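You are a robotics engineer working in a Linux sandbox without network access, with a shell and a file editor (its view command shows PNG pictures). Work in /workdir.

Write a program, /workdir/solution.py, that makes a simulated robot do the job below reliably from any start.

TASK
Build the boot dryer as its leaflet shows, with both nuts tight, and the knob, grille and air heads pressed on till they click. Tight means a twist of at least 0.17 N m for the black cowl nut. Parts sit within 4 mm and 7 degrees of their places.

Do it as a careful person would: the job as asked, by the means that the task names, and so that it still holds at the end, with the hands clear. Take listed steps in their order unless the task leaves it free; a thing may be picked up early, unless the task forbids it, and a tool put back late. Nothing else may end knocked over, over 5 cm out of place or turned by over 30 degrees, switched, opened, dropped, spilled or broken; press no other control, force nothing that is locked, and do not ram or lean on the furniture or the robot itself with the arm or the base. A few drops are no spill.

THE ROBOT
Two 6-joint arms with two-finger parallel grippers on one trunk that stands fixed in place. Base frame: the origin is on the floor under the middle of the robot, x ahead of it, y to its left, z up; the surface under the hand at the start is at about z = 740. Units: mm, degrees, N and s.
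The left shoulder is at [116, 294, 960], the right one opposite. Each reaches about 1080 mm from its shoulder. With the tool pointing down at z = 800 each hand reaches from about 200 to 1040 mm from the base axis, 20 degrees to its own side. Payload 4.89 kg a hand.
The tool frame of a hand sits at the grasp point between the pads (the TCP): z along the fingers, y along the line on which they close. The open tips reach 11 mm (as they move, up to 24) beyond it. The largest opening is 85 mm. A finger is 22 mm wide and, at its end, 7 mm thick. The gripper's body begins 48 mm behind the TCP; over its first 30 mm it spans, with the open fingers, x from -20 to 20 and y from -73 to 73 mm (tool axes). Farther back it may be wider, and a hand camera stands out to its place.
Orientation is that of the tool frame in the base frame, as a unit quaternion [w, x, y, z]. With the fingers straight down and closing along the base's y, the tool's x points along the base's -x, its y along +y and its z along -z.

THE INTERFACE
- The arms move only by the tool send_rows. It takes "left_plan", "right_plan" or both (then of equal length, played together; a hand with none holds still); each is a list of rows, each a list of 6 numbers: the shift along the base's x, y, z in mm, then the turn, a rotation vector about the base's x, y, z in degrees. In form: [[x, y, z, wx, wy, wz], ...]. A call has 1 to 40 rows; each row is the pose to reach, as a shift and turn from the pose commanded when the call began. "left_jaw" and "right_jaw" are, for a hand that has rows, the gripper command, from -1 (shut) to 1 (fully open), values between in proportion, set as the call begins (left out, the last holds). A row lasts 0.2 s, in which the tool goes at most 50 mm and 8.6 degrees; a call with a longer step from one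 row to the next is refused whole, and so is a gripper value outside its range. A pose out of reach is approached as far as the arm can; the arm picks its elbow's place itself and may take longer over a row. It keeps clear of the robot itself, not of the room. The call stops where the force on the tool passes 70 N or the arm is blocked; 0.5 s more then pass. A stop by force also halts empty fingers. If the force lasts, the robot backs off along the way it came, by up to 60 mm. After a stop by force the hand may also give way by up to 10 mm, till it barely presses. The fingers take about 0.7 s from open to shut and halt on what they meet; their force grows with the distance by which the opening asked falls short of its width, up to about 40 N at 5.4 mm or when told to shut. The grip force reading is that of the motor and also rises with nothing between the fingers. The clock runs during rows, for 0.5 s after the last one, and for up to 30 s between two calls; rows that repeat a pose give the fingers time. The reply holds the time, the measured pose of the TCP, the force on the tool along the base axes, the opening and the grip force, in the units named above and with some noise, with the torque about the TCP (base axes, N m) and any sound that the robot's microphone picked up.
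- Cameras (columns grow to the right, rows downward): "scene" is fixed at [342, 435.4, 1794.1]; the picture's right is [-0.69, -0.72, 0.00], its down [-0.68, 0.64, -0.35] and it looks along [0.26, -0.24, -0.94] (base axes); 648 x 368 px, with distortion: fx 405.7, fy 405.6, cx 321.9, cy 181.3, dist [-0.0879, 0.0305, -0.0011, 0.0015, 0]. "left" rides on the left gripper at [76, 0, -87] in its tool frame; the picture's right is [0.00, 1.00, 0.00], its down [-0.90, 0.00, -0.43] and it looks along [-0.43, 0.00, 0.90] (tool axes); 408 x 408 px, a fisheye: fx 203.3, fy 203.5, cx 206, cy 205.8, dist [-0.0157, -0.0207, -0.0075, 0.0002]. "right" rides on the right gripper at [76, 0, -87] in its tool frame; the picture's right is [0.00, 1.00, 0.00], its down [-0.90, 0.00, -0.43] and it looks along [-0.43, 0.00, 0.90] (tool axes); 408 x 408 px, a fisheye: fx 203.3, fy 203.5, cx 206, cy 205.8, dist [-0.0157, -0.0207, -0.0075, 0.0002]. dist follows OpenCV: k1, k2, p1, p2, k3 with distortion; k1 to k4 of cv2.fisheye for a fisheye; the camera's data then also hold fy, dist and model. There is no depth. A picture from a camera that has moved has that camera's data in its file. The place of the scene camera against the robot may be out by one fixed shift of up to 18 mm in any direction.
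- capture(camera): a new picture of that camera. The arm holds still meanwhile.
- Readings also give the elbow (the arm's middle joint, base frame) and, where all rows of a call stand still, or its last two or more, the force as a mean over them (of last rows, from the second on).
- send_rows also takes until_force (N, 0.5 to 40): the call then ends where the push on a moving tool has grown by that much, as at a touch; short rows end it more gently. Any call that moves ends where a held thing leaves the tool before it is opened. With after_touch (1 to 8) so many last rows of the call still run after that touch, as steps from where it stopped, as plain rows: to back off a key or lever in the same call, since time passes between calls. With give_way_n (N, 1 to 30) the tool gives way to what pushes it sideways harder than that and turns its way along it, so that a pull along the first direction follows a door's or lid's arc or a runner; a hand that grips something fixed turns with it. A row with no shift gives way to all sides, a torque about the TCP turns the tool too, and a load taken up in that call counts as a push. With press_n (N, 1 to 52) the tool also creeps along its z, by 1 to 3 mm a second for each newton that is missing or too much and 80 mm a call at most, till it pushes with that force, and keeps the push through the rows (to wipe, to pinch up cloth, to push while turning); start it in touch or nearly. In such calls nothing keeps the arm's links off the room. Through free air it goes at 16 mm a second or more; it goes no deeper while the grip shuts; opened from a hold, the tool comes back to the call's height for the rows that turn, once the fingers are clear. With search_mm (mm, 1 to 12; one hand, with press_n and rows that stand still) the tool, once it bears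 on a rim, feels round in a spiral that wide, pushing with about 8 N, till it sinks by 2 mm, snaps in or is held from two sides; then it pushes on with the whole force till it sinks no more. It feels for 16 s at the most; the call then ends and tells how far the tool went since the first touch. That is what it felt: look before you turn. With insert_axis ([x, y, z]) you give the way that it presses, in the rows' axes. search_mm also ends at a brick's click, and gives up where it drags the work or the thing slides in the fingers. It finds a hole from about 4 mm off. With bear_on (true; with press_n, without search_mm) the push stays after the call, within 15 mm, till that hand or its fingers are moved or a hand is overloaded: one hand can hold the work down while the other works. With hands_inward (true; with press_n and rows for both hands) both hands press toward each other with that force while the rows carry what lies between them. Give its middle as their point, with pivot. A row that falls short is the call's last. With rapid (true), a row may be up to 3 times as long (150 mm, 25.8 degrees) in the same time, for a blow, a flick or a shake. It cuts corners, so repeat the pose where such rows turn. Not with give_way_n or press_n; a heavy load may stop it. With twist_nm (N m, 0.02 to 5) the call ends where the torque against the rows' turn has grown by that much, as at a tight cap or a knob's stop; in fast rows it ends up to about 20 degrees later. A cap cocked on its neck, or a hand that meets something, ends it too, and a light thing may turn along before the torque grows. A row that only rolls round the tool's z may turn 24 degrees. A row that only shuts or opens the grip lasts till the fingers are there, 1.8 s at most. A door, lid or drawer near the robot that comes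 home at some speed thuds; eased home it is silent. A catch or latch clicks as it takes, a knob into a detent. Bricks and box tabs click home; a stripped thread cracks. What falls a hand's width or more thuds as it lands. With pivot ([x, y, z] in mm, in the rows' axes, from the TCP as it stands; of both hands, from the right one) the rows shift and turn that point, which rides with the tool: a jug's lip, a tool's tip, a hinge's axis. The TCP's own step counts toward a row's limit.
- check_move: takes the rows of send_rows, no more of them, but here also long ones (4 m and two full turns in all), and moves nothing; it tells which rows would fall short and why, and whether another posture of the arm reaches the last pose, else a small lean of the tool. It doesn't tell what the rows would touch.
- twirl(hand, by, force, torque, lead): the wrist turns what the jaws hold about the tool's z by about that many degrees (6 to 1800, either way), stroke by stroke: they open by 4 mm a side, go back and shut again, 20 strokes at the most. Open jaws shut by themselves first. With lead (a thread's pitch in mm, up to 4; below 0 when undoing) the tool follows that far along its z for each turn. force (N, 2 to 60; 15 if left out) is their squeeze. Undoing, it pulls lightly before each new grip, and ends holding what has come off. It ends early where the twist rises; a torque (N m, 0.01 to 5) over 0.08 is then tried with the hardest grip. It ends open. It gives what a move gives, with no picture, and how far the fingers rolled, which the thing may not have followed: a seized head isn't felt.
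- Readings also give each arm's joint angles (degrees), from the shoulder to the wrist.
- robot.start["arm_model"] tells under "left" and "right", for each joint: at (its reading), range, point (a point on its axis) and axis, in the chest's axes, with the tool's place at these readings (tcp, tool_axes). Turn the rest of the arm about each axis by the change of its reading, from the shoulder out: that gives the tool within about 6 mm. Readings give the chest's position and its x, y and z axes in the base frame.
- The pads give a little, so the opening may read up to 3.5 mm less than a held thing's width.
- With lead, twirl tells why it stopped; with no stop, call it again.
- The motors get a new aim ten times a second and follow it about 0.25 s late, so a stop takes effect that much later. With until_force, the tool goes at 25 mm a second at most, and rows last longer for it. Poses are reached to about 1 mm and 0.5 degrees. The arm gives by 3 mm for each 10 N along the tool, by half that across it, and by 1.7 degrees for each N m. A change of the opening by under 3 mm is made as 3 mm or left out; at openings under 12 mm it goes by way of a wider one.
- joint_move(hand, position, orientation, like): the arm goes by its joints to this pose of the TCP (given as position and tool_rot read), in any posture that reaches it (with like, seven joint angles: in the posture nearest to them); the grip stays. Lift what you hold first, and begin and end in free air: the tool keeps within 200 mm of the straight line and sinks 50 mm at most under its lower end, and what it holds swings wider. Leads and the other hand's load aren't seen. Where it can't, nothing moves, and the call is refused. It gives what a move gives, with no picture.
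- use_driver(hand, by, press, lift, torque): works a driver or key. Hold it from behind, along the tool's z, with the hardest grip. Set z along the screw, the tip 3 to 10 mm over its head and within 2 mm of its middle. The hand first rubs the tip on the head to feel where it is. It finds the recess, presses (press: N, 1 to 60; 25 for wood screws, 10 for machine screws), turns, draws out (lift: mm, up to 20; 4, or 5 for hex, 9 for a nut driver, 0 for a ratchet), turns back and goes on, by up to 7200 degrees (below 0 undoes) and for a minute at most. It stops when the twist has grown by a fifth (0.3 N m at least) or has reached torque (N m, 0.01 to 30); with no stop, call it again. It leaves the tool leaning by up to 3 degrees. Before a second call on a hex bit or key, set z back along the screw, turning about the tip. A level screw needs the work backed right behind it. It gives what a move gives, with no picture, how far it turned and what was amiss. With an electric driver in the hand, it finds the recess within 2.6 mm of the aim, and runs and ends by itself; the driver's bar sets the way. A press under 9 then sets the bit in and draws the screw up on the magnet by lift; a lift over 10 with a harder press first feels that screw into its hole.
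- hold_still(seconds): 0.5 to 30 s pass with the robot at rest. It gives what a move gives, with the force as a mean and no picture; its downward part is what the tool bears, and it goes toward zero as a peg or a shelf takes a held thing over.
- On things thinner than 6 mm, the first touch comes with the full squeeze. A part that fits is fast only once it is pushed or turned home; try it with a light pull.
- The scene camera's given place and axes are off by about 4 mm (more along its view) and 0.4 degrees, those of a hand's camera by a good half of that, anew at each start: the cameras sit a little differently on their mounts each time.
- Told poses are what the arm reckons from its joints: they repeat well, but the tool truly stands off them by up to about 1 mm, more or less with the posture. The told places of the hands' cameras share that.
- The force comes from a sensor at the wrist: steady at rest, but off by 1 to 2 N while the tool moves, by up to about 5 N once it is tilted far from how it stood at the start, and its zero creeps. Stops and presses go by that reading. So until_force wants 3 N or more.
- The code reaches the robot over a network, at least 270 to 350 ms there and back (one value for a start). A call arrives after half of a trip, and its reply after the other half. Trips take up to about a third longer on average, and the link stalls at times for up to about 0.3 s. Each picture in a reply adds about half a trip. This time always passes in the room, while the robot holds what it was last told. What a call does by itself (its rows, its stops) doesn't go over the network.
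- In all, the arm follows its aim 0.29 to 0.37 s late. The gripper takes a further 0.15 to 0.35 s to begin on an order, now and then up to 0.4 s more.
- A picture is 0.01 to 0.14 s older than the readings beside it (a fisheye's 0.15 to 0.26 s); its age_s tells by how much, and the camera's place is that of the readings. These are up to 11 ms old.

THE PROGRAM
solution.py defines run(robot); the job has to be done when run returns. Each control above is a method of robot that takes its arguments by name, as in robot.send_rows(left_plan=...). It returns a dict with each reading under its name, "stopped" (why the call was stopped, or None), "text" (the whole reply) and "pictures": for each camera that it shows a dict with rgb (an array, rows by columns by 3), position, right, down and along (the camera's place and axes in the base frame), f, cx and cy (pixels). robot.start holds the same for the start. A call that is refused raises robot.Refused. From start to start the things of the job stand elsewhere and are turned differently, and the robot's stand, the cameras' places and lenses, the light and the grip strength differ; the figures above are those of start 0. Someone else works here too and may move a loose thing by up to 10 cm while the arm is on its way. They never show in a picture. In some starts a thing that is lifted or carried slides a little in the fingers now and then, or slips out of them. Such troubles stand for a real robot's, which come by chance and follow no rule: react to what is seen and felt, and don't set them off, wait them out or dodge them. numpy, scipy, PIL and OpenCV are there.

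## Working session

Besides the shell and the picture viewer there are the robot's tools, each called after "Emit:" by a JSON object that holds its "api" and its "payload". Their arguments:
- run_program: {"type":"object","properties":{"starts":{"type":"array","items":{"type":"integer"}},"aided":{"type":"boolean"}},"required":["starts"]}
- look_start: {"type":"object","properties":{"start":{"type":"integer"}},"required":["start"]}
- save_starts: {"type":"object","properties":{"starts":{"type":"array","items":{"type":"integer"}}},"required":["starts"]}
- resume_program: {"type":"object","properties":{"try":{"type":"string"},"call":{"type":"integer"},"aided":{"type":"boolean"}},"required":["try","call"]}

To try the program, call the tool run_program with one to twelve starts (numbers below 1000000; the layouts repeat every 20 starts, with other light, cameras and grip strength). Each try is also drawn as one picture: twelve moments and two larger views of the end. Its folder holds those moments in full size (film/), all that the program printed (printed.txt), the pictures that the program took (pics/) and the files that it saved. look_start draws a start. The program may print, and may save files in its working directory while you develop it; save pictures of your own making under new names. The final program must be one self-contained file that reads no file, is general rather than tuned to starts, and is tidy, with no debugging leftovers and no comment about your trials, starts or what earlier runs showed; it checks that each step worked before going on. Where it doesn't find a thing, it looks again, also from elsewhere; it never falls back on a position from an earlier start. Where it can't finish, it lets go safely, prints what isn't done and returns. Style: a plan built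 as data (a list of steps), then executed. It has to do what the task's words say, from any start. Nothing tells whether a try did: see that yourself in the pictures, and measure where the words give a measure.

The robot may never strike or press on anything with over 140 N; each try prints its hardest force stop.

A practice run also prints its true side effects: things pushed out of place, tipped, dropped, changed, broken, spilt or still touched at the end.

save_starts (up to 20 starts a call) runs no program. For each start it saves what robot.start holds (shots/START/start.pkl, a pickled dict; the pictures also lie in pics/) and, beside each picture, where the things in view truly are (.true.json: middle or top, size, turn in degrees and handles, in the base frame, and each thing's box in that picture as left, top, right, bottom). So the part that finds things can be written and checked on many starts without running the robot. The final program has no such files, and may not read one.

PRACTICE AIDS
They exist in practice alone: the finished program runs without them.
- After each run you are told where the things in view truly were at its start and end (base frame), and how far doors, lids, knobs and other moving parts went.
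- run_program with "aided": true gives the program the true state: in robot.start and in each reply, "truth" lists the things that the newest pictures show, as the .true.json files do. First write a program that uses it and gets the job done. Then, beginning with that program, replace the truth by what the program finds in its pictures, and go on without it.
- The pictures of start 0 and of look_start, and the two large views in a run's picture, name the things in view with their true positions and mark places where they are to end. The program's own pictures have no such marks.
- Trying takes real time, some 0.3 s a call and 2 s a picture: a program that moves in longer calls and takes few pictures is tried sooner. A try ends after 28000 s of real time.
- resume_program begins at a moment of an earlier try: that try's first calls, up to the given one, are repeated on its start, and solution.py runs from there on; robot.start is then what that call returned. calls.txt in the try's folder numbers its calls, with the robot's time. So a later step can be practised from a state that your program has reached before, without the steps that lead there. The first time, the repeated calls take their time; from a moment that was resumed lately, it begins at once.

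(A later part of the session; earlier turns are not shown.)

```bash
cd /workdir && sed -n 900,1380p solution.py
```

```text
CELL = 4.0
FLOORS = (TABLE, TABLE + DECK)


def disc(radius):
    n = int(radius + 1)
    weights = np.clip(radius + 0.5 - np.hypot(*np.mgrid[-n:n + 1, -n:n + 1]), 0, 1)
    return weights / weights.sum()


def blobs(layer, radius, count):
    """The cells round which a layer is high within this radius and low beyond it, the clearest first."""
    inner, outer = (cv2.filter2D(layer, -1, disc(r), borderType=cv2.BORDER_REPLICATE) for r in (radius, radius + 4))
    share = (radius / (radius + 4)) ** 2
    score = inner - 0.7 * (outer - share * inner) / (1 - share)
    cells = np.argwhere((score == ndimage.maximum_filter(score, 5)) & (score > 0.2))
    return cells[np.argsort(-score[tuple(cells.T)])][:count]


def nearest(views, point, blinds, count=5):
    """The closest views that show this point."""
    point = point[None]
    showing = [v for v in views if v.shows(point, v.project(point), blinds)[0]]
    return sorted(showing, key=lambda v: math.dist(v.eye, point[0]))[:count]


def evidence(part, views, blinds):
    """How much speaks for a part, less what speaks against it, and its match; each view may be a little off."""
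    lines = part.kind.lines
    frames = [fit([v], lines, part.frame, (1, 1, 1, 0, 0, 0), (3, 1.5), blinds) for v in views]
    scores, shown = np.array([match([v], lines, f, blinds) for v, f in zip(views, frames)]).T
    return (scores - 0.5) @ shown, scores @ shown / shown.sum()


def find_base(views, around, span):
    dark = np.r_[border(70, 135, DECK, 6), grid((-20, 20), np.linspace(-100, 100, 6), DECK)]
    xs, ys = (c + np.arange(-span, span, CELL) for c in around[:2])
    frame, contrast = find_pattern(views, dark, border(92, 157, DECK, 8), xs, ys, range(-45, 46, 3))
    return frame if contrast > 0.4 else None


class Bench:
    """The table with its edges and walls, the things that stay where they are, and the kit's parts."""

    def __init__(self, base):
        self.base = base
        self.xs = self.ys = self.front = None
        self.walls, self.leaflet, self.clutter, self.parts, self.held = [], [], [], [], []
        self.first_views, self.first_blinds, self.barred, self.misses = [], [], [], []

    def base_solids(self):
        return [Solid(self.base, (-80, -145, 0), (80, 145, DECK)),
                *(post(self.base, 20.5, DECK, 83, p) for p in SOCKETS),
                *(post(self.base, 2.8, DECK, 77, p) for p in (SHAFT, SPINDLE, *STUDS))]

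    def blinds(self, *but):
        return self.base_solids() + self.leaflet + [s for p in self.parts if p not in but for s in p.solids()]

    def solids(self, *but):
        return self.blinds(*but) + self.clutter

    def loose(self, kind=None):
        return [p for p in self.parts if not p.step and kind in (None, p.kind)]

    def missing(self, kind):
        return kind.count - sum(p.kind is kind for p in self.parts + self.held)

    def lacking(self):
        return [kind for kind in KINDS for _ in range(self.missing(kind))]

    def seat(self, step):
        return self.base @ standing(*step.at, step.height, 90)

    def fitted(self, step):
        return next((p for p in self.parts if p.step is step), None)

    def fitted_near(self, step, distance):
        place = self.seat(step).origin[:2]
        return [p for p in self.parts if p.step and math.dist(p.frame.origin[:2], place) < distance]

    def follow_base(self, view, blinds):
        """Fits the base anew, with all that sits on it."""
        def score(frame):
            return np.mean([match([view], lines, frame, blinds)[0] for lines in (BASE_LINES[:1], BASE_LINES)])

        base = fit([view], BASE_LINES, self.base, (1, 1, 0, 0, 0, 0.3), (3, 2, 1.5), blinds)
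        if score(base) < 0.7:
            rough = filter(None, (self.base, find_base([view], self.base.origin, 130)))
            other = max((fit([view], BASE_LINES, frame @ Frame(shift), (20, 20, 0, 0, 0, 5), (10, 6, 4, 2, 1.5))
                         for frame in rough for shift in grid((-12, 0, 12), (-12, 0, 12), 0)), key=score)
            if score(other) > score(base) + 0.1:
                base = other
        if score(base) < 0.5:
            raise Trouble("the base is not seen where it was")
        for part in self.parts:
            if part.step:
                part.frame = base @ self.base.inverse() @ part.frame
        self.base = base

    def measure_base(self, views, learner):
        """Places the base exactly, and with it the learner's camera on its mount."""
        base = find_base(views, self.base.origin, 60) or self.base
        for reaches in ((10, 8, 6, 4, 3, 2), (4, 3, 2, 1.5, 1.5)):
            self.base = base = fit(views, BASE_LINES, base, (20, 20, 1, 0, 0, 5), reaches, learner=learner)
        if min((match([view], BASE_LINES, base)[0] for view in views), default=0) < 0.5:
            raise Trouble("the base is not seen clearly")

    def measure_room(self, views):
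        """Finds the leaflet, the table's front edge and the walls at its back and left."""
        x, y = self.base.origin[:2]
        frame, contrast = find_pattern(views, LEAFLET_DARK.round(), LEAFLET_LIGHT.round(), x + np.arange(90, 400, CELL),
                                       y + np.arange(-300, 300, CELL), range(-30, 31, 2))
        if contrast < 0.55:
            raise Trouble("the leaflet is not seen clearly")
        frame = fit(views, LEAFLET_LINES, frame, (20, 20, 0, 0, 0, 5), blinds=self.base_solids())
        self.leaflet = [Solid(frame @ SHEET, (-3, -214, -170), (325, 214, 2))]
        xs, ys = x + np.arange(-500, 560, CELL), y + np.arange(-540, 640, CELL)
        light = mosaic(views, "light", xs, ys, TABLE, blinds=self.blinds())
        light = np.ma.masked_less(light, 0.05)
        along = np.ma.median(light[:, ys < y + 380], 1).filled(1)
        across = np.ma.median(light[np.abs(xs - x) < 240], 0).filled(1)
        front = xs[np.argmax(np.gradient(along) * (xs < x - 100))]
        back = xs[np.argmax((ndimage.grey_closing(along, 15) - along) * (np.abs(xs - frame.origin[0] - 260) < 70))] - 10
        left = ys[np.argmax((ndimage.grey_closing(across, 9) - across) * (ys > y + 200))]
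        self.xs, self.ys, self.front = xs[(xs > front - 24) & (xs < back)], ys[ys < left], front
        self.walls = [Solid(HERE, (back, -2000, 0), (3000, 2000, 3000)),
                      Solid(HERE, (-1000, left, 0), (3000, 3000, 3000)),
                      Solid(HERE, (x + 100, -2000, 0), (3000, ys[0], TABLE + 290))]

    def measure_clutter(self, views):
        """Marks whatever else lies on the table as low obstacles, and keeps the views to tell changes by."""
        blinds = self.blinds()
        self.first_views, self.first_blinds = views, blinds
        marked = mosaic(views, "marked", self.xs, self.ys, TABLE + 12, blinds=blinds) > 0.6
        points = np.stack(np.meshgrid(self.xs, self.ys, [TABLE + 12], indexing="ij"), -1)[:, :, 0]
        for solid in blinds + self.walls:
            marked &= solid.distance(points) > 22
        marked[self.xs < self.front + 8] = False
        labels, _ = ndimage.label(ndimage.binary_opening(marked, np.ones((3, 3))))
        self.clutter = [Solid(HERE, (self.xs[i.start] - 6, self.ys[j.start] - 6, TABLE),
                              (self.xs[i.stop - 1] + 6, self.ys[j.stop - 1] + 6, TABLE + 32))
                        for i, j in ndimage.find_objects(labels)]

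    def measure(self, part, views, reaches=(3, 2, 1.5)):
        """Fits a part as it rests: its new frame, how well that matches, and how much of it is shown."""
        kind, blinds = part.kind, self.blinds(part)
        views = nearest(views, part.middle, ())
        slack = (8, 8, 0, 0, 0, 8 * bool(kind.arms or abs(part.axis[2]) < 0.99))
        frame = fit(views, kind.lines, part.frame, slack, reaches, blinds, Frame(part.middle))
        return (frame, *match(views, kind.lines, frame, blinds))

    def overlaps(self, part):
        """Whether a part in this place would reach into something else."""
        core = placed(part.frame, np.array(beads((0, 0, 3), (0, 0, part.kind.height - 3), 0, 4)))
        return clearance(core, self.blinds()) < 3 or clearance(part.balls(), self.walls) < -12

    def upright(self, kind, views):
        """Yields what may be parts of a kind that stand on the table, each after its match."""
        blinds, top = self.blinds(), TABLE + kind.height - 3 * (kind in (HEAD, WHEEL))
        layer = mosaic(views, kind.look, self.xs, self.ys, top, blinds=blinds)
        for i, j in blobs(layer, kind.patch / CELL, self.missing(kind) + 8):
            close = nearest(views, np.array([self.xs[i], self.ys[j], top + 5]), blinds)
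            frames = [standing(self.xs[i] + dx, self.ys[j] + dy, TABLE, yaw) for dx, dy, yaw in kind.tries]
            frames = heapq.nlargest(3, frames, key=lambda f: match(close[:2], kind.lines, f, blinds, 2.5)[0])
            frame, score, shown = max((self.measure(Part(kind, f), close) for f in frames), key=lambda m: m[1])
            if score > 0.55 and shown > 0.15:
                yield score, Part(kind, frame)

    def find(self, kind, views):
        """Adds the missing parts of a kind that stand on the table, the doubtful ones last."""
        doubtful = []
        for score, part in self.upright(kind, views):
            if score > 0.8 and not self.overlaps(part):
                self.parts.append(part)
            else:
                doubtful.append((score, part))
            if not self.missing(kind):
                return
        for _, part in sorted(doubtful, key=first, reverse=True):
            if self.missing(kind) and not self.overlaps(part):
                self.parts.append(part)

    def glimpses(self, kind, view, floor):
        """Rays to the largest patches of a kind's sign over a floor that are new, and no known thing."""
        xs, ys = (np.arange(a[0], a[-1], 2) for a in (self.xs, self.ys))
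        if floor > TABLE:
            xs, ys = (c + np.arange(-span, span, 2) for c, span in zip(self.base.origin, (100, 165)))
        layer = mosaic([view], kind.sign, xs, ys, floor + 1, -1, self.blinds())
        earlier = [v for v in self.first_views if math.dist(v.eye, view.eye) < 15]
        old = mosaic(earlier, kind.sign, xs, ys, floor + 1, 0, self.first_blinds)
        new, seen = layer - ndimage.maximum_filter(old, 5) > 0.5, ndimage.minimum_filter(layer, 5) > -0.5
        labels, _ = ndimage.label(new & seen)
        areas = 4 * np.bincount(labels.ravel())
        most = 10 * kind.radius * max(kind.height, 2 * kind.radius)
        for n in [n for n in np.argsort(-areas) if n and 30 < areas[n] < most][:8]:
            i, j = np.nonzero(labels == n)
            yield unit(np.array([xs[i].mean(), ys[j].mean(), floor + 1]) - view.eye)

    def likeliest(self, guesses, views, slack):
        """Fits the most promising guesses at how a part lies, and returns the one for which most speaks."""
        blinds = self.blinds()

        def fitted(p):
            return Part(p.kind, fit(views, p.kind.lines, p.frame, slack, (8, 5, 3, 2, 1.5), blinds, Frame(p.mark)))

        guesses = heapq.nlargest(10, guesses, key=lambda p: match(views, p.kind.lines, p.frame, blinds, 4)[0])
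        best = max(map(fitted, guesses), key=lambda p: evidence(p, views, blinds))
        return max((best, fitted(best.reversed())), key=lambda p: evidence(p, views, blinds))

    def suspects(self, kind, view):
        """What may be a missing part, however it rests on the table or the base, the likeliest first."""
        found = list(self.upright(kind, [view]))
        for floor in FLOORS:
            rests = [resting(kind.marked_at(UP, axes), standing(0, 0, floor), slope)
                     for slope in (0, 90, 180) for axes in kind.attitudes([slope])]
            for ray in self.glimpses(kind, view, floor):
                guesses = [kind.marked_at(view.eye + ray * (p.mark - view.eye)[2] / ray[2], p.frame.axes)
                           for p in rests]
                part = self.likeliest(guesses, [view], (8, 8, 0, 0, 0, 10))
                found.append((match([view], kind.lines, part.frame, self.blinds())[0], part))
        return [part for score, part in sorted(found, key=first, reverse=True)
                if score > 0.45 and all(s.distance(part.mark) > 0 for s in self.solids() + self.walls)]

    def identify(self, suspect, views):
        """Adds the missing part that close views show at a suspect's place, if they show one."""
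        gram, sums = 0.01 * np.eye(3), 0.01 * suspect.mark
        for view in views:
            rays = [ray for floor in FLOORS for ray in self.glimpses(suspect.kind, view, floor)]
            ray = max(rays, key=lambda r: r @ (suspect.mark - view.eye), default=UP)
            if np.linalg.norm(np.cross(ray, suspect.mark - view.eye)) < 40:
                across = np.eye(3) - np.outer(ray, ray)
                gram, sums = gram + across, sums + across @ view.eye
        parts, blinds = [], self.blinds()
        for kind in (k for k in KINDS if k.sign == suspect.kind.sign and self.missing(k)):
            guesses = [kind.marked_at(spot, axes) for spot in (suspect.mark, np.linalg.solve(gram, sums))
                       for axes in (suspect.frame.axes, *kind.attitudes(range(0, 181, 30)))]
            parts.append(self.likeliest(guesses, views, (8, 8, 8, 15, 15, 15)))
        (_, score), part = max(((evidence(p, views, blinds), p) for p in parts), key=first)
        for floor in FLOORS:
            rest = resting(part, standing(*part.middle[:2], floor), 90 * round(part.frame.tilt / 90))
            rest.frame = self.measure(rest, views)[0]
            if math.dist(rest.middle, part.middle) < 6 and evidence(rest, views, blinds)[1] > score - 0.08:
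                part = rest
        if score > 0.62 and not self.overlaps(part):
            self.parts.append(part.reversed() if part.kind.reversible and part.frame.tilt > 90 else part)

    def follow(self, view):
        """Follows the loose parts that a view shows, and forgets those that are gone.

        A part that was missed from here before, and then found at that very place, is kept.
        """
        for part in self.loose():
            frame, score, shown = self.measure(part, [view])
            if shown > 0.3 and score < 0.6:
                frame, score, shown = self.measure(part, [view], (8, 5, 3, 2, 1.5))
            sight = np.r_[view.eye, part.middle]
            if shown > 0.3 and score > 0.5:
                part.frame = frame
            elif (shown > 0.3 and score < 0.35 and nearest([view], part.middle, self.blinds(part))
                  and all(math.dist(sight, miss) > 12 for miss in self.misses)):
                self.parts.remove(part)
                self.misses.append(sight)

    def room(self, arm, poses, gap, margin, but=(), hold=None):
        """By how much the arm, with what it holds, clears the walls and, beyond a margin, all things in these poses."""
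        if any(math.dist(hub_of(poses[0]), hub_of(p)) < 50 for p in self.barred):
            return -1e3
        hand = hand_balls(round(gap))
        if hold:
            hand = np.r_[hand, hold.balls()]
        balls, angles = [], None
        for p in poses:
            angles = arm.solve(p, angles)
            if angles is None:
                return -1e3
            balls += [placed(tool_frame(p), hand), arm.link_balls(angles) + (0, 0, 0, 6)]
        balls = np.concatenate(balls)
        if (balls[:, 2] - balls[:, 3]).min() < TABLE + 1:
            return -1e3
        return min(clearance(balls, self.solids(*but)) - margin, clearance(balls, self.walls))


# ------------------------------------------------------------------ choosing grasps, places and ways

AMPLE = 7.0
YAWS = np.arange(-255, 256, 15)
TILTS = np.arange(-60, 61, 7.5)
ROLLS = (-10, 10, -20, 20, -27, 27)
HANDY, STEEPEST = 45, 62
PLAY, DRAG = 12.0, 30.0


def ranked(options, room):
    """Yields those of the (cost, pose) options that have room: the cheapest and roomiest first."""
    queue = sorted((cost, n, False, p) for n, (cost, p) in enumerate(options))
    while queue:
        cost, n, checked, p = heapq.heappop(queue)
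        if checked:
            yield p
        elif (spare := room(p)) > 0:
            heapq.heappush(queue, (cost + max(0, AMPLE - spare), n, True, p))


def exists(poses):
    return next(poses, None) is not None


def slant(part, p):
    """How far the hand in this pose would lean if the part in it were upright."""
    return angle_between(part.axis, -attitude(p)[:, 2])


def opening(part, p):
    return min(85, part.width(attitude(p)[:, 1]) + PLAY)


def grasp_pose(part, along, yaw, tilt, roll=0, aside=0):
    """The pose in which the pads meet the part's axis, with the finger tips short of any side it may rest on."""
    tool = attitude(pose((0, 0, 0), yaw, tilt)) @ rot([roll, 0, 0])
    width = part.width(tool[:, 1])
    reach = tip_reach(width)
    position = part.frame.out([0, 0, along]) + tool @ (aside, 0, 8 - reach)
    behind = unit(-tool[:, 2] * (1, 1, 0))
    for way in (UP, behind) if tilt and part.frame.tilt > 45 else (UP,):
        margin = max(2.5, along - 8) if way @ part.axis > 0.7 and not roll else 2.5
        x, y, z = way @ tool
        tips = position @ way - 11 * abs(x) - (width + PLAY + 14) / 2 * abs(y) + reach * z
        position = position + way * max(0, part.hindmost(way) + margin - tips)
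    return pose_of(position, tool, yaw)


def grips(part, lean):
    """Ways to take hold of a part: a cost, and the arguments of grasp_pose. A wide lean allows odd ones too."""
    kind, odd = part.kind, lean > HANDY
    usual = kind.tips + 8
    if part.lying:
        holds = [(0, usual, 0, 0)]
        if odd:
            holds += [(3, along, 0, 0) for along in np.arange(min(8, kind.height / 2), kind.height - 4, 11)]
            holds += [(8 + abs(aside), kind.height / 2, 90, aside) for aside in (0, -5, 5) if kind.height < 70]
        for cost, along, across, aside in holds:
            for yaw in heading_of(part.axis) + across + np.arange(-360, 361, 180):
                yield from ((cost + 0.05 * abs(tilt), along, yaw, tilt, 0, aside) for tilt in TILTS)
    else:
        along = usual if part.axis[2] > 0 else kind.height - usual
        oddities = [(0, -5), (0, 5)] + [(roll, 0) for roll in ROLLS if kind.height > 30]
        for yaw in YAWS + part.frame.yaw * bool(kind.arms):
            askew = abs(wrap(yaw - part.frame.yaw, 180)) * bool(kind.arms)
            for tilt in TILTS:
                for roll, aside in [(0, 0), *oddities] if odd and abs(tilt) < 20 else [(0, 0)]:
                    yield 1.5 * abs(roll) + abs(aside) + 0.05 * askew, along, yaw, tilt, roll, aside


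def grasps(bench, arm, part, lean, but=()):
    """The poses in which to take a part, such that the hand leans no more than this when it is upright."""
    options = []
    for cost, *grip in grips(part, lean):
        p = grasp_pose(part, *grip)
        if abs(p[3]) < 270 and slant(part, p) <= lean + 1:
            options.append((cost + 0.25 * slant(part, p) + 0.003 * abs(p[3] - arm.pose[3]), p))
    return ranked(options, lambda p: bench.room(arm, [p, raised(p, 90)], opening(part, p), 0.5, (part, *but)) - 2)


def in_the_way(bench, arm, part):
    """The loose parts that keep the hand from taking this one."""
    loose = bench.loose()
    for p in islice(grasps(bench, arm, part, 180, loose), 3):
        for other in loose:
            rest = [q for q in loose if q is not other]
            if other is not part and bench.room(arm, [p, raised(p, 90)], opening(part, p), 0.5, rest) < 2:
                yield other


def way_out(bench, part):
    """The level direction in which a part gets into the open soonest; one that lies goes lengthwise or rolls."""
    solids = bench.solids(part) + bench.walls

    def room(shift):
        balls = part.balls() + np.r_[shift, 0]
        return min(clearance(balls, solids), balls[:, 0].min() - bench.front)

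    def promise(way):
        least = min(1, room(0 * way)) - 2
        rooms = takewhile(lambda r: r > least, (room(far * way) for far in range(15, 200, 15)))
        return max((min(r, 70) - 2 * n for n, r in enumerate(rooms)), default=-1e3) - 50 * (way @ part.dragged < -0.5)

    turns = range(0, 360, 90 if part.lying else 45)
    return max((spin(heading_of(part.axis) + turn)[:, 0] for turn in turns), key=promise)


def touches(bench, arm, part, way):
    """The poses in which the tip of the shut fingers rests on a part, free to drag it this way."""
    top = np.r_[part.middle[:2], -part.hindmost(-UP)]
    options = []
    for yaw in heading_of(way) + np.arange(-360, 361, 90):
        for tilt in TILTS if abs(yaw) < 270 else ():
            tool = attitude(pose(top, yaw, tilt))
            lowest = tool @ (-11 * np.sign(round(tool[2, 0], 2)), 0, tip_reach(0))
            cost = 0.2 * abs(tilt) + 3 * abs(way @ tool[:, 1])
            options += [(cost + 0.4 * ahead, pose(top + ahead * way - lowest, yaw, tilt))
                        for ahead in (-8, -4, 0, 4, 7)]
    drag = np.r_[DRAG * way, 0, 0, 0]
    return ranked(options, lambda p: bench.room(arm, [p, p + drag, raised(p, 90)], 0, 0.5, (part,)) - 1)


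def clamped(part, tool, gap):
    """A part in the frame of the tool that grips it: midway between the pads and square to them."""
    held = Part(part.kind, tool.inverse() @ part.frame)
    if abs(held.axis[1]) > 0.7:
        pinch, axis = held.middle, held.axis * (0, 1, 0)
    else:
        pinch, axis = held.frame.out(held.frame.into([0, 0, tip_reach(gap) - 8]) * UP), held.axis * (1, 0, 1)
    turn = rot(np.degrees(np.cross(held.axis, unit(axis))))
    return Part(part.kind, Frame(pinch * (1, 0, 1), turn) @ Frame(held.frame.origin - pinch, held.frame.axes))


def holding(load, frame, yaw_near):
    """The hand's pose that brings the part it holds into this frame."""
    tool = frame @ load.frame.inverse()
    return pose_of(tool.origin, tool.axes, yaw_near)


def laying(load, p, place, slope=0):
    """The pose near p in which the hand lays its part on a place, with the part's axis at this slope."""
    frame = resting(Part(load.kind, tool_frame(p) @ load.frame), place, slope).frame
    return holding(load, frame, p[3])


def seating(load, p, seat):
    """The pose near p in which the hand holds its part on a seat; one with arms goes lengthwise."""
    if not load.kind.arms:
        return laying(load, p, seat)
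    yaw = (seat.inverse() @ tool_frame(p) @ load.frame).yaw
    return holding(load, seat @ standing(0, 0, 0, 180 * round(yaw / 180)), p[3])


def roomy(bench, arm, poses, but=()):
    """Those of the poses in which the hand can open and draw back, the best first."""
    return ranked([(0.003 * abs(p[3] - arm.pose[3]), p) for p in poses],
                  lambda p: bench.room(arm, [p, raised(p, 80)], min(85, arm.gap + PLAY), 0.5, but) - 2)


def seatings(bench, arm, step):
    yaws = range(-270, 271, 90) if step.kind.arms else YAWS
    poses = [seating(arm.load, pose((0, 0, 0), yaw), bench.seat(step)) for yaw in yaws]
    return roomy(bench, arm, poses, bench.fitted_near(step, 70))


def free_places(bench, arm, radius, shunned):
    """Places on the table within easy reach, this far from all else and off the shunned parts; the freest first."""
    points = grid(bench.xs[::8], bench.ys[::8], TABLE + 10)
    away, out = (np.linalg.norm(points[:, :2] - c[:2], axis=1) for c in (bench.base.origin, arm.pivots[0]))
    free = np.min([s.distance(points) for s in bench.solids()]
                  + [points[:, 0] - bench.front, bench.ys[-1] - 100 - points[:, 1]], 0)
    free[(away > 400) | (out < 320) | (out > 860)] = 0
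    for part in shunned:
        free[np.linalg.norm(points - part.middle, axis=1) < 250] = 0
    order = np.argsort(0.02 * away - np.minimum(free, 120))
    return [standing(*points[n, :2]) for n in order if free[n] > radius]


def parkings(bench, arm, shunned):
    """Poses in which to leave the held part on the table: as upright as may be, and handy to take again."""
    load, kind = arm.load, arm.load.kind
    for slope in kind.slopes:
        if abs(180 - load.frame.tilt - slope) < STEEPEST:
            for place in free_places(bench, arm, kind.radius + 10, shunned):
                for p in roomy(bench, arm, [laying(load, pose((0, 0, 0), yaw), place, slope) for yaw in YAWS[::2]]):
                    laid = Part(kind, tool_frame(p) @ load.frame)
                    if (clearance(laid.balls(), bench.solids()) > 8 and laid.hindmost(np.eye(3)[0]) > bench.front
                            and exists(grasps(bench, arm, laid, max(0, slope - HANDY)))):
                        yield p
                        break


def ascent(arm, p, z, hub):
    """The way from a pose up to a height; where the arm cannot go straight up, it draws in toward the hub."""
    top = at_height(p, z)
    if arm.solve(top) is not None:
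        return [top]
    way = []
```

```bash
cd /workdir && sed -n 1380,1845p solution.py
```

```text
    way = []
    for tries in (between(top, p, 15, 1), between(top, np.r_[hub, p[3:]], 30, 1)):
        way += islice((q for q in tries if arm.solve(q) is not None), 1)
    return way or [top]


def routes(bench, arm, goal, gap, lowest):
    """Ways up and across to above a pose, the lowest first."""
    lowest = max(arm.pose[2], lowest)
    for z in np.arange(lowest, max(lowest + 1, TABLE + 480), 20):
        hub = bench.base.out((-40, 0, z - TABLE))
        up, down = ascent(arm, arm.pose, z, hub), ascent(arm, goal, z, hub)[::-1]
        a, b = up[-1], down[0]
        for middle in ([], [np.r_[a[:3], b[3:]]], [np.r_[b[:3], a[3:]]], [np.r_[hub, a[3:]], np.r_[hub, b[3:]]]):
            way = up + middle + down
            if bench.room(arm, way[:1] + path(way[0], way[1:], 25, 12), gap, 17, hold=arm.load) > -2:
                yield way


# ------------------------------------------------------------------ doing the job

PARKED = pose((380, -600, 1080))
HOVER = 50.0
TIGHT = 0.17
LOOKOUTS = [pose((520, y, 1060)) for y in (200, 350, 0)]
OVER_BASE = [(0, -60, 210, -90, 0), (10, 0, 200, 0, 0), (0, 60, 210, 90, 0)]
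OVER_TABLE = [(-70, 220, 270, 0, 0), (80, 220, 270, 0, -20), (80, 0, 270, 0, -20), (80, -180, 270, 0, -20),
              (-70, -200, 270, 0, 0), (-70, 0, 270, 0, 0)]


class Builder:
    """Carries out steps with the left arm, while the right one keeps out of the way."""

    def __init__(self, robot):
        self.arm, self.other = Arm(robot, "left"), Arm(robot, "right")
        self.overviews = [View(robot.start["pictures"][a.side], a) for a in (self.arm, self.other)]
        self.bench, self.stations, self.lost = None, [], 0

    # -- looking

    def tour(self, poses):
        """Pictures from those of these poses, all high over the table, that the arm can reach."""
        arm = self.arm
        return [arm.look() for p in poses if arm.solve(p) is not None and arm.reaches(p) and arm.move(p, settle=2)]

    def survey(self, attempt):
        """Finds the base, the room and the parts; each further attempt looks from other places."""
        self.other.move(PARKED)
        if attempt:
            self.overviews = self.tour(raised(p, 15 * attempt) for p in LOOKOUTS)
        base = find_base(self.overviews, (600, 150), 400)
        if base is None:
            raise Trouble("the base is not in sight")
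        self.stations = [pose(base.origin + (x, y, z + 15 * attempt), yaw, tilt)
                         for x, y, z, yaw, tilt in OVER_TABLE + OVER_BASE]
        views = self.tour(self.stations)
        self.bench = bench = Bench(base)
        bench.measure_base(views, self.arm)
        bench.measure_room(views)
        for kind in KINDS:
            bench.find(kind, views)
        self.search()
        bench.measure_clutter(views)

    def look_from(self, poses, gap=85):
        """A picture from the first of these poses that has room and can be reached."""
        arm = self.arm
        arm.go(self.travel((p for p in poses if self.bench.room(arm, [p], gap, 12) > 0), gap), settle=2)
        return arm.look()

    def search(self):
        """Looks over the table from one place after another, till no part is missing."""
        bench = self.bench
        for station in sorted(self.stations, key=lambda p: math.dist(p[:2], self.arm.pose[:2])):
            if not bench.lacking():
                break
            with suppress(Trouble):
                view = self.look_from(raised(station, z) for z in (0, 50, 100))
                bench.follow(view)
                for kind in dict.fromkeys(bench.lacking()):
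                    for suspect in bench.suspects(kind, view)[:2]:
                        if bench.missing(kind):
                            self.examine(suspect, view)
        self.lost = len(bench.lacking())

    def examine(self, suspect, view):
        """Looks closely at what may be a missing part, from three sides."""
        bench, views = self.bench, [view]
        top = np.r_[suspect.middle[:2], suspect.hindmost(UP) + max(suspect.kind.height, 2 * suspect.kind.radius)]
        inward = unit((bench.base.origin - top) * (1, 1, 0))
        bench.parts.append(suspect)
        for side in (-110, 0, 110):
            with suppress(Trouble):
                views.append(self.look_from(pose(top + z * UP + back * inward, side + turn, tilt)
                                            for z, back in ((45, 0), (60, 60), (110, 0), (130, 90), (200, 0))
                                            for tilt in (-25, 0) for turn in (0, 30, -30)))
        bench.parts.remove(suspect)
        if len(views) > 1:
            bench.identify(suspect, views[1:] if len(views) > 2 else views)

    def refresh(self, view):
        """Follows the loose parts in a view; tells whether the hand could stay where it is."""
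        self.bench.follow(view)
        if len(self.bench.lacking()) <= self.lost:
            return True
        self.search()
        return False

    def measure_load(self, view):
        """Finds how far the part has slid down between the fingers, and how far one with arms has turned."""
        arm, kind = self.arm, self.arm.load.kind
        lines, known = kind.lines_in_hand or kind.lines, arm.carried().frame
        best = 0.45
        for drop, turn in product(range(0, min(kind.height, 25), 4), range(-15, 16, 3) if kind.arms else (0,)):
            frame = Frame(known.origin - drop * UP, spin(turn) @ known.axes)
            frame = fit([view], lines, frame, (0.1, 0.1, 2, 0, 0, 3 * bool(kind.arms)), (4, 3, 2, 1.5))
            score = match([view], lines, frame)[0] - 0.06 * bool(drop)
            if score > best:
                best, arm.load.frame = score, view.tool.inverse() @ frame

    def locate(self, step, view):
        """The place of a step's part, as this very view shows it."""
        bench = self.bench
        held = self.arm.carried().solids() if self.arm.load else []
        before = bench.seat(step)
        bench.follow_base(view, held + [s for p in bench.parts for s in p.solids()])
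        seat = bench.seat(step)
        if math.dist(seat.origin, before.origin) > 12:
            raise Trouble("the base has been moved")
        for tube in bench.fitted_near(step, 20):
            if held and tube.kind in (SHORT_TUBE, LONG_TUBE):
                rise = step.height - tube.step.height
                frame = fit([view], tube.kind.lines, seat @ standing(0, 0, -rise), (0.2, 0.2, 0, 1, 1, 0),
                            blinds=held + bench.blinds(*bench.fitted_near(step, 20)))
                return frame @ standing(0, 0, rise)
        return seat

    # -- moving and handling

    def travel(self, goals, gap=None, above=0.0):
        """Goes over the first of the goals that there is a way to, at least so far above it; returns that goal."""
        arm, bench = self.arm, self.bench
        tops = [-p.hindmost(-UP) for p in bench.loose()] + [TABLE + kind.height for kind in bench.lacking()]
        lowest = 0 if arm.load else 50 + max(tops, default=TABLE)
        for goal in islice(goals, 6):
            for way in islice(routes(bench, arm, goal, max(gap or 0, arm.gap), max(lowest, goal[2] + above)), 2):
                if arm.reaches(*way, goal):
                    if gap and way[0][2] > arm.pose[2] + 5:
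                        arm.go(way.pop(0))
                    arm.go(*way, gap=gap, settle=2)
                    return goal
            bench.barred.append(goal)
        raise Trouble("there is no free way")

    def approach(self, part, poses, gap):
        """Brings the hand over a part, and returns the pose to go down to, or None if things are found changed.

        Over a part that lies, and so may roll, open fingers open wider where there is room.
        """
        arm, bench = self.arm, self.bench
        goal = self.travel(poses, gap, 110)
        for last in (False, True):
            before = Part(part.kind, part.frame)
            if not self.refresh(arm.look()) or part not in bench.parts:
                return None
            tool = part.frame @ before.frame.inverse() @ tool_frame(goal)
            goal = pose_of(tool.origin, tool.axes, goal[3])
            if math.dist(before.middle, part.middle) > 8 or bench.room(arm, [goal], gap, 0, (part,)) < 0:
                return None
            if not last:
                wider = [min(85, gap + more) for more in (PLAY, 2 * PLAY) if gap and part.lying]
                gap = max([gap] + [g for g in wider if bench.room(arm, [goal], g, 2, (part,)) > 0])
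                arm.go(at_height(goal, arm.pose[2] - 10), raised(goal, 60), gap=gap, settle=2)
        return goal

    def pick(self, part, lean):
        """Takes a part up, unless things are found changed on the way to it."""
        arm, bench, kind = self.arm, self.bench, part.kind
        gap = opening(part, next(grasps(bench, arm, part, lean)))
        grasp = self.approach(part, (p for p in grasps(bench, arm, part, lean) if opening(part, p) == gap), gap)
        if grasp is None:
            return
        bench.parts.remove(part)
        arm.lower(raised(grasp, 52), grasp, force=5, step=5)
        if arm.pose[2] < grasp[2] + 3:
            arm.grip(0)
        if abs(arm.gap - part.width(attitude(grasp)[:, 1])) > 3.5:
            bench.barred.append(grasp)
            raise Trouble(f"the fingers did not get hold of the {kind.name}")
        arm.load, arm.grasped = clamped(part, tool_frame(arm.pose), arm.gap), arm.gap
        bench.held = [arm.load]

    def nudge(self, part):
        """Drags a part a little way out of a tight place, with the tip of the shut fingers."""
        arm, bench = self.arm, self.bench
        way = way_out(bench, part)
        touch = self.approach(part, touches(bench, arm, part, way), 0)
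        if touch is None:
            return
        arm.lower(raised(touch, 52), raised(touch, 8), force=4, step=5)
        arm.lower(raised(touch, -4), force=4, step=1.5)
        if abs(arm.pose[2] - touch[2]) > 5:
            bench.barred.append(touch)
            raise Trouble(f"the finger tips did not get onto the {part.kind.name}")
        arm.move(arm.pose + np.r_[DRAG * way, 0, 0, 0], step=3, press_n=4, insert_axis=[0, 0, -1])
        arm.go(raised(arm.pose, 60))
        rolls = part.lying and abs(way @ part.axis) < 0.5
        part.frame, part.dragged = Frame(part.frame.origin + DRAG * way / (1 + rolls), part.frame.axes), way

    def hover(self, goals, above):
        """Carries the part to above the first goal that can be reached, and looks at it there."""
        arm = self.arm
        goal = self.travel(goals, above=above)
        if arm.pose[2] > goal[2] + above + 5:
            arm.go(raised(goal, above), settle=2)
        view = arm.look()
        self.measure_load(view)
        return view

    def release(self, part):
        """Opens the hand, and notes where the part now is."""
        arm = self.arm
        arm.grip(arm.gap + PLAY)
        arm.load, self.bench.held = None, []
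        self.bench.parts.append(part)

    def put_down(self, shunned=()):
        """Leaves the held part on a free place of the table, away from the shunned parts."""
        arm = self.arm
        self.hover(parkings(self.bench, arm, shunned), 30)
        part = arm.carried()
        place, slope = standing(*part.middle[:2]), min(part.kind.slopes, key=lambda s: abs(s - part.frame.tilt))
        goal = laying(arm.load, arm.pose, place, slope)
        arm.go(raised(goal, 12))
        arm.lower(raised(goal, -5), force=4, step=2)
        self.release(resting(arm.carried(), place, slope))
        arm.go(raised(arm.pose, 70))

    def take(self, step):
        """Takes up one of the step's parts; where none is handy, does something that makes one handier."""
        arm, bench = self.arm, self.bench
        parts = bench.loose(step.kind)
        if not parts:
            raise Trouble(f"no {step.kind.name} is in sight")
        slants = {p: slant(p, g) for p in parts for g in islice(grasps(bench, arm, p, step.lean), 1)}
        if slants:
            return self.pick(min(slants, key=slants.get), step.lean)
        for part in chain(parts, (p for part in parts for p in in_the_way(bench, arm, part))):
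            for lean in (HANDY, 90 + HANDY, 180):
                if exists(grasps(bench, arm, part, lean)):
                    self.pick(part, lean)
                    return self.put_down(() if part in parts else parts[:1]) if arm.load else None
        for part in parts:
            if exists(touches(bench, arm, part, way_out(bench, part))):
                return self.nudge(part)
        bench.parts.remove(parts[0])
        raise Trouble(f"the {step.kind.name} is out of reach")

    def fetch(self, step):
        """Gets the step's part into the hand, held so that it can be put on."""
        arm = self.arm
        for _ in range(12):
            if not arm.load:
                self.take(step)
            elif (arm.load.kind is step.kind and 180 - arm.load.frame.tilt < step.lean + 5
                  and exists(seatings(self.bench, arm, step))):
                return
            else:
                self.put_down()
        raise Trouble(f"the {step.kind.name} could not be taken")

    # -- assembling

    def insert(self, step):
        """Puts the held part on its place and lets go of it there."""
        arm, bench = self.arm, self.bench
        seat = self.locate(step, self.hover(seatings(bench, arm, step), step.depth + HOVER))
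        goal = seating(arm.load, arm.pose, seat)
        on = goal[2] + step.short + max(3, 0.4 * (step.depth - step.short))
        arm.heard = ""
        arm.go(raised(goal, step.depth + 12))
        arm.go(raised(goal, step.depth + 5), step=3)
        arm.lower(raised(goal, step.depth + 3), raised(goal, step.short - 4), force=6, step=2.5)
        if arm.pose[2] > on:
            arm.lower(at_height(arm.pose, goal[2] + step.short - 5), force=12, step=1.5)
        if arm.pose[2] > on:
            arm.move(arm.pose, press_n=8, search_mm=4, insert_axis=[0, 0, -1])
            arm.check_load()
        if arm.pose[2] > on:
            raise Trouble(f"the {step.kind.name} did not go on")
        if step.fasten == "click":
            arm.lower(raised(goal, -8), force=28, step=1.5)
        self.release(Part(step.kind, bench.seat(step), step, "snap" in arm.heard))

    def sighting(self, step, view):
        """How well a view bears out the step's part on its place, and how far above it the part stands."""
        bench, lines = self.bench, step.kind.lines
        seat, blinds = self.locate(step, view), bench.blinds(*bench.fitted_near(step, 20))
        frames = [fit([view], lines, seat @ standing(0, 0, z), (0.1, 0.1, 3, 0, 0, 0), blinds=blinds)
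                  for z in {0, step.short}]
        return max((match([view], lines, f, blinds)[0], seat.into(f.origin)[2]) for f in frames)

    def inspect(self, step):
        """Looks whether the part sits on its place, if need be from another side too."""
        arm, bench, kind = self.arm, self.bench, step.kind
        top = bench.seat(step).out([0, 0, kind.height + 65])
        for again in (False, True):
            if again or math.dist(arm.pose[:2], top[:2]) > 30:
                view = self.look_from((pose(top, arm.pose[3] + turn) for turn in (60, -60, 120, -120)), kind.opening)
            else:
                arm.go(at_height(arm.pose, top[2]), gap=kind.opening, settle=2)
                view = arm.look()
            score, height = self.sighting(step, view)
            if score > 0.33 and height < 4.5 + step.short * bool(step.fasten):
                self.refresh(view)
                return
        if not bench.fitted(step).clicked:
            bench.parts.remove(bench.fitted(step))
            raise Trouble(f"the {kind.name} is not seen on its place")

    def grip_nut(self, step):
        """Shuts the fingers round the nut on its stud; tells whether they feel it there."""
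        arm, bench = self.arm, self.bench
        goal = self.travel(grasps(bench, arm, bench.fitted(step), 0, bench.fitted_near(step, 70)), above=60)
        arm.go(raised(goal, 60), gap=NUT.opening, settle=2)
        goal[:2] = self.locate(step, arm.look()).origin[:2]
        arm.go(raised(goal, 30))
        arm.lower(raised(goal, 24), raised(goal, step.short), force=5, step=3)
        arm.grip(0)
        if abs(arm.gap - 2 * NUT.radius) < 3.5:
            return True
        arm.grip(NUT.opening)
        return False

    def tighten(self, step):
        """Spins the nut down its stud till it withstands more than the twist asked for."""
        arm, bench = self.arm, self.bench
        if not any(self.grip_nut(step) for _ in range(2)):
            bench.parts.remove(bench.fitted(step))
            raise Trouble("the cowl nut is not on its stud")
        for _ in range(6):
            arm.note(arm.ask("twirl", hand=arm.side, by=1800, lead=1.0, torque=0.25))
            if arm.stopped:
                arm.grip(0)
                yaw, held = arm.pose[3], abs(arm.gap - 2 * NUT.radius) < 3.5
                arm.move(*(arm.pose - (0, 0, 0, turn, 0, 0) for turn in range(1, 16)), twist_nm=TIGHT + 0.03)
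                tight = held and "torque grew" in str(arm.stopped) and yaw - arm.pose[3] < 10
                arm.grip(NUT.opening)
                if tight:
                    return
                if not held:
                    break
        raise Trouble("the cowl nut did not get tight")

    def press(self, step):
        """Presses on the top of a part with the shut fingers till it clicks, or is felt to be home."""
        arm = self.arm
        top = pose(self.bench.seat(step).out([0, 0, step.kind.height + tip_reach(0)]), arm.pose[3])
        arm.go(raised(top, 20), gap=0)
        arm.heard = ""
        for force in (36, 40):
            arm.lower(raised(top, step.short + 4), raised(top, -15), force=force, step=1.5)
            arm.go(raised(top, 12))
            if "snap" in arm.heard:
                return
        arm.lower(raised(top, -6), force=4, step=1)
        if abs(arm.pose[2] - top[2]) > 2:
            raise Trouble(f"the {step.kind.name} did not click")

    def install(self, step):
        """Takes a step from wherever it stands to its checked end."""
        if not self.bench.fitted(step):
            self.fetch(step)
            self.insert(step)
        if step.fasten == "screw":
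            self.tighten(step)
        else:
            self.inspect(step)
        if step.fasten == "click" and not self.bench.fitted(step).clicked:
            self.press(step)

    def recover(self, step, regrasp):
        """Gets the hand into free air after a trouble, and finds out how things stand."""
        arm, bench = self.arm, self.bench
        if arm.load and not arm.holds:
            seat = bench.seat(step)
            if arm.load.kind is step.kind and math.dist(arm.carried().frame.origin[:2], seat.origin[:2]) < 6:
                bench.parts.append(Part(step.kind, seat, step))
            arm.load, bench.held = None, []
        self.back_off()
        if arm.load and regrasp:
            self.put_down()
            bench.parts.pop()
        if not arm.load:
            self.search()

    def back_off(self):
        """Opens fingers that hold no load, and lifts the hand."""
        arm = self.arm
        if not arm.load and 5 < arm.gap < 70:
            arm.grip(arm.gap + PLAY)
        arm.move(at_height(arm.pose, max(arm.pose[2], min(arm.pose[2] + 60, TABLE + 320))))

    def attempt(self, step, attempt):
        if attempt % 5 == 0:
            self.bench.barred.clear()
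        if attempt:
            self.recover(step, attempt % 2 == 0)
        self.install(step)

    def finish(self):
        """Sets down whatever the hand still holds, and takes the hand clear of the work."""
        arm = self.arm
        with suppress(Trouble):
            if arm.holds:
                self.put_down()
        with suppress(Trouble):
            if arm.holds:
                arm.lower(at_height(arm.pose, TABLE), force=4, step=4)
        arm.load = None
        with suppress(Trouble):
            self.back_off()
            if self.bench and self.bench.walls:
                arm.go(self.travel([arm.home]))


# ------------------------------------------------------------------ the plan

PLAN = [
    Step(KNOB, SHAFT, 57, depth=13, short=8, fasten="click"),
    Step(WHEEL, SPINDLE, 57, depth=20),
    Step(COWL, SPINDLE, 55, depth=22),
    *(Step(NUT, stud, 61, depth=16, short=6, fasten="screw") for stud in STUDS),
    Step(FILTER, SPINDLE, 78, depth=11, short=3),
    Step(GRILLE, SPINDLE, 81, depth=8, short=2, fasten="click"),
    *(Step(CARTRIDGE, socket, 55, depth=28) for socket in SOCKETS),
    *(Step(SHORT_TUBE, socket, 61, depth=36) for socket in SOCKETS[:2]),
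    *(Step(LONG_TUBE, socket, 61, depth=36) for socket in SOCKETS[2:]),
    *(Step(HEAD, socket, 137, depth=14, short=9, fasten="click") for socket in SOCKETS[:2]),
    *(Step(HEAD, socket, 187, depth=14, short=9, fasten="click") for socket in SOCKETS[2:]),
]


def persist(action, attempts=10):
    """Tries an action till it succeeds; the last trouble is passed on."""
    for attempt in range(attempts):
        try:
            return action(attempt)
        except Trouble as trouble:
            if attempt == attempts - 1:
                raise
            print(f"Trying again: {trouble}.")


def run(robot):
    builder, steps = Builder(robot), list(PLAN)
    try:
        persist(builder.survey)
        while steps:
            persist(partial(builder.attempt, steps[0]))
            steps.pop(0)
    except Trouble as trouble:
        print(f"Stopped: {trouble}.")
    finally:
        builder.finish()
        print("Not done: " + ", ".join(step.kind.name for step in steps) if steps else "The boot dryer is built.")
```

View /workdir/runs/031_start310/film.png

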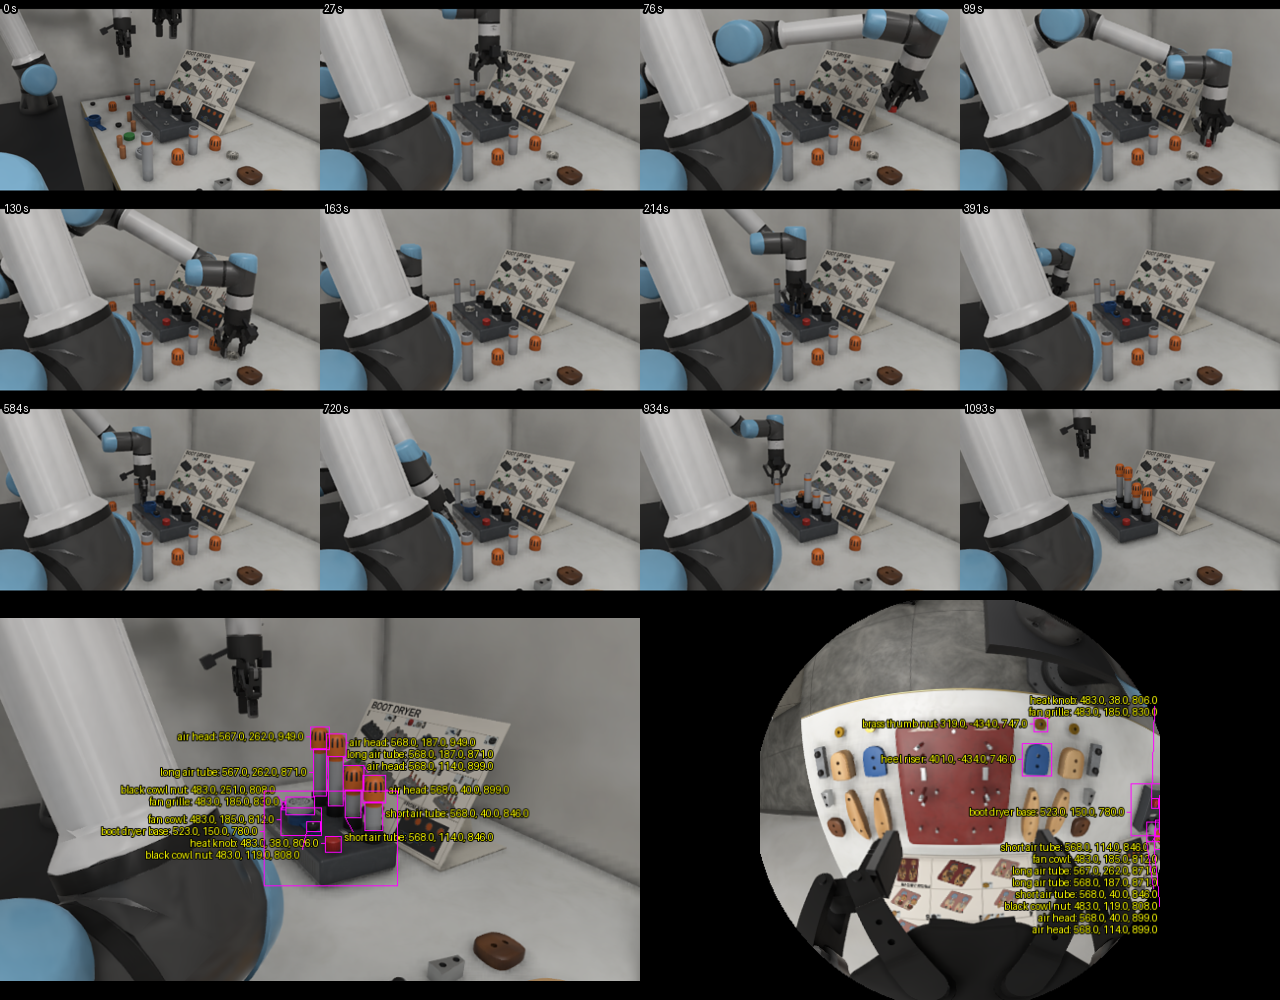

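View /workdir/runs/031_start318/film.png

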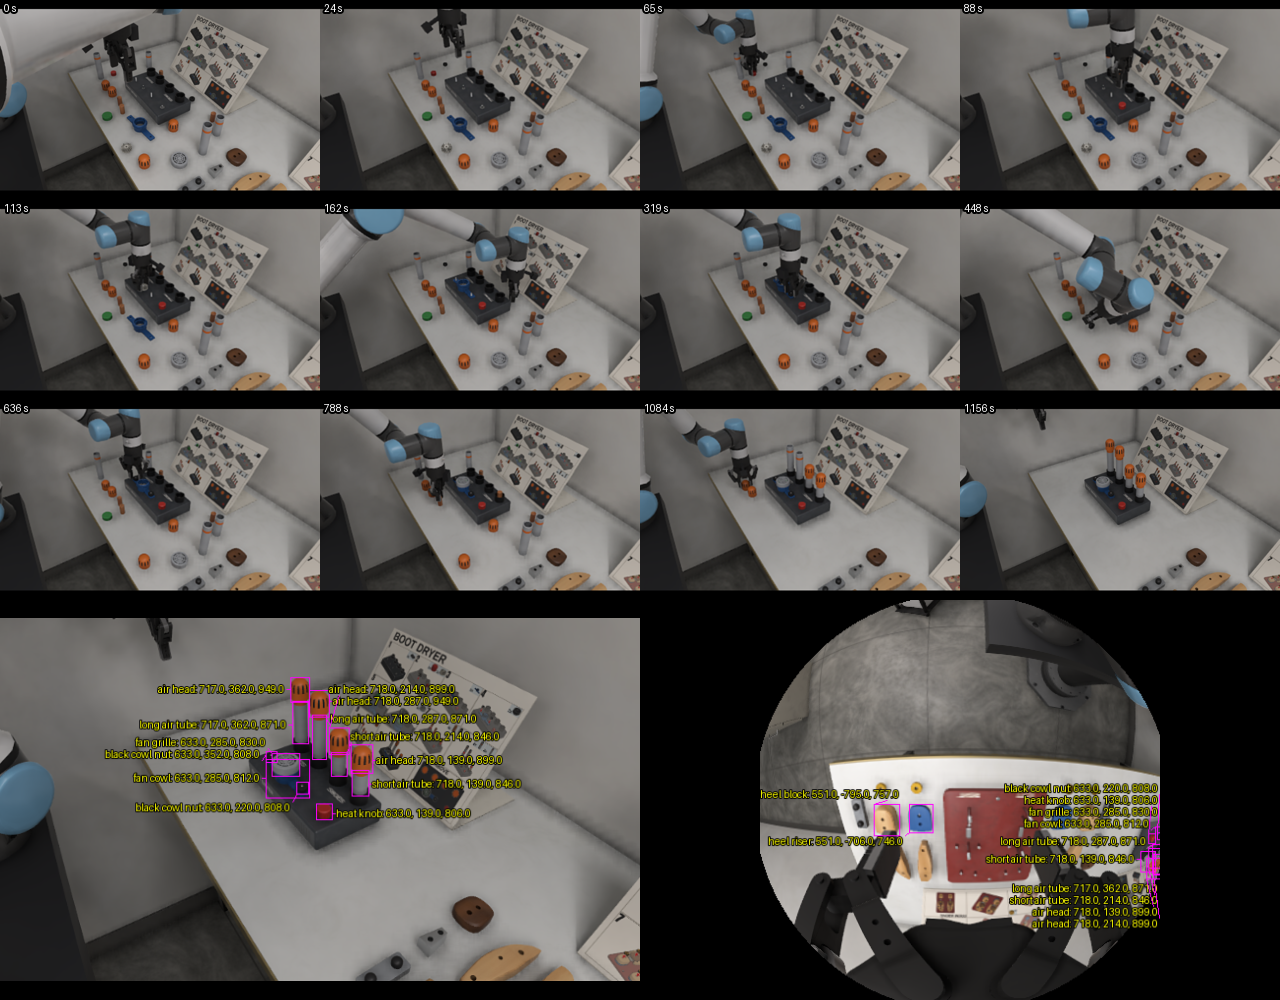

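```bash
cd /workdir && cmp solution.py runs/031_start319/solution.py && cmp solution.py runs/030_start300/solution.py && echo same-file; head -5 runs/030_start300/calls.txt | cut -c1-260; echo ...; grep -n "search_mm" runs/030_start300/calls.txt | cut -c1-400; echo; for s in 310 318; do echo == $s; ls runs/031_start$s/pics | wc -l; done; grep -nE "open\(|truth|pickle|json|sleep|print\(" solution.py
```

```text
same-file
1 4.1 s send_rows
2 4.6 s check_move
3 6.8 s send_rows
4 7.2 s capture
5 7.7 s check_move
...

== 310
194
== 318
200
1831:            print(f"Trying again: {trouble}.")
1842:        print(f"Stopped: {trouble}.")
1845:        print("Not done: " + ", ".join(step.kind.name for step in steps) if steps else "The boot dryer is built.")
```

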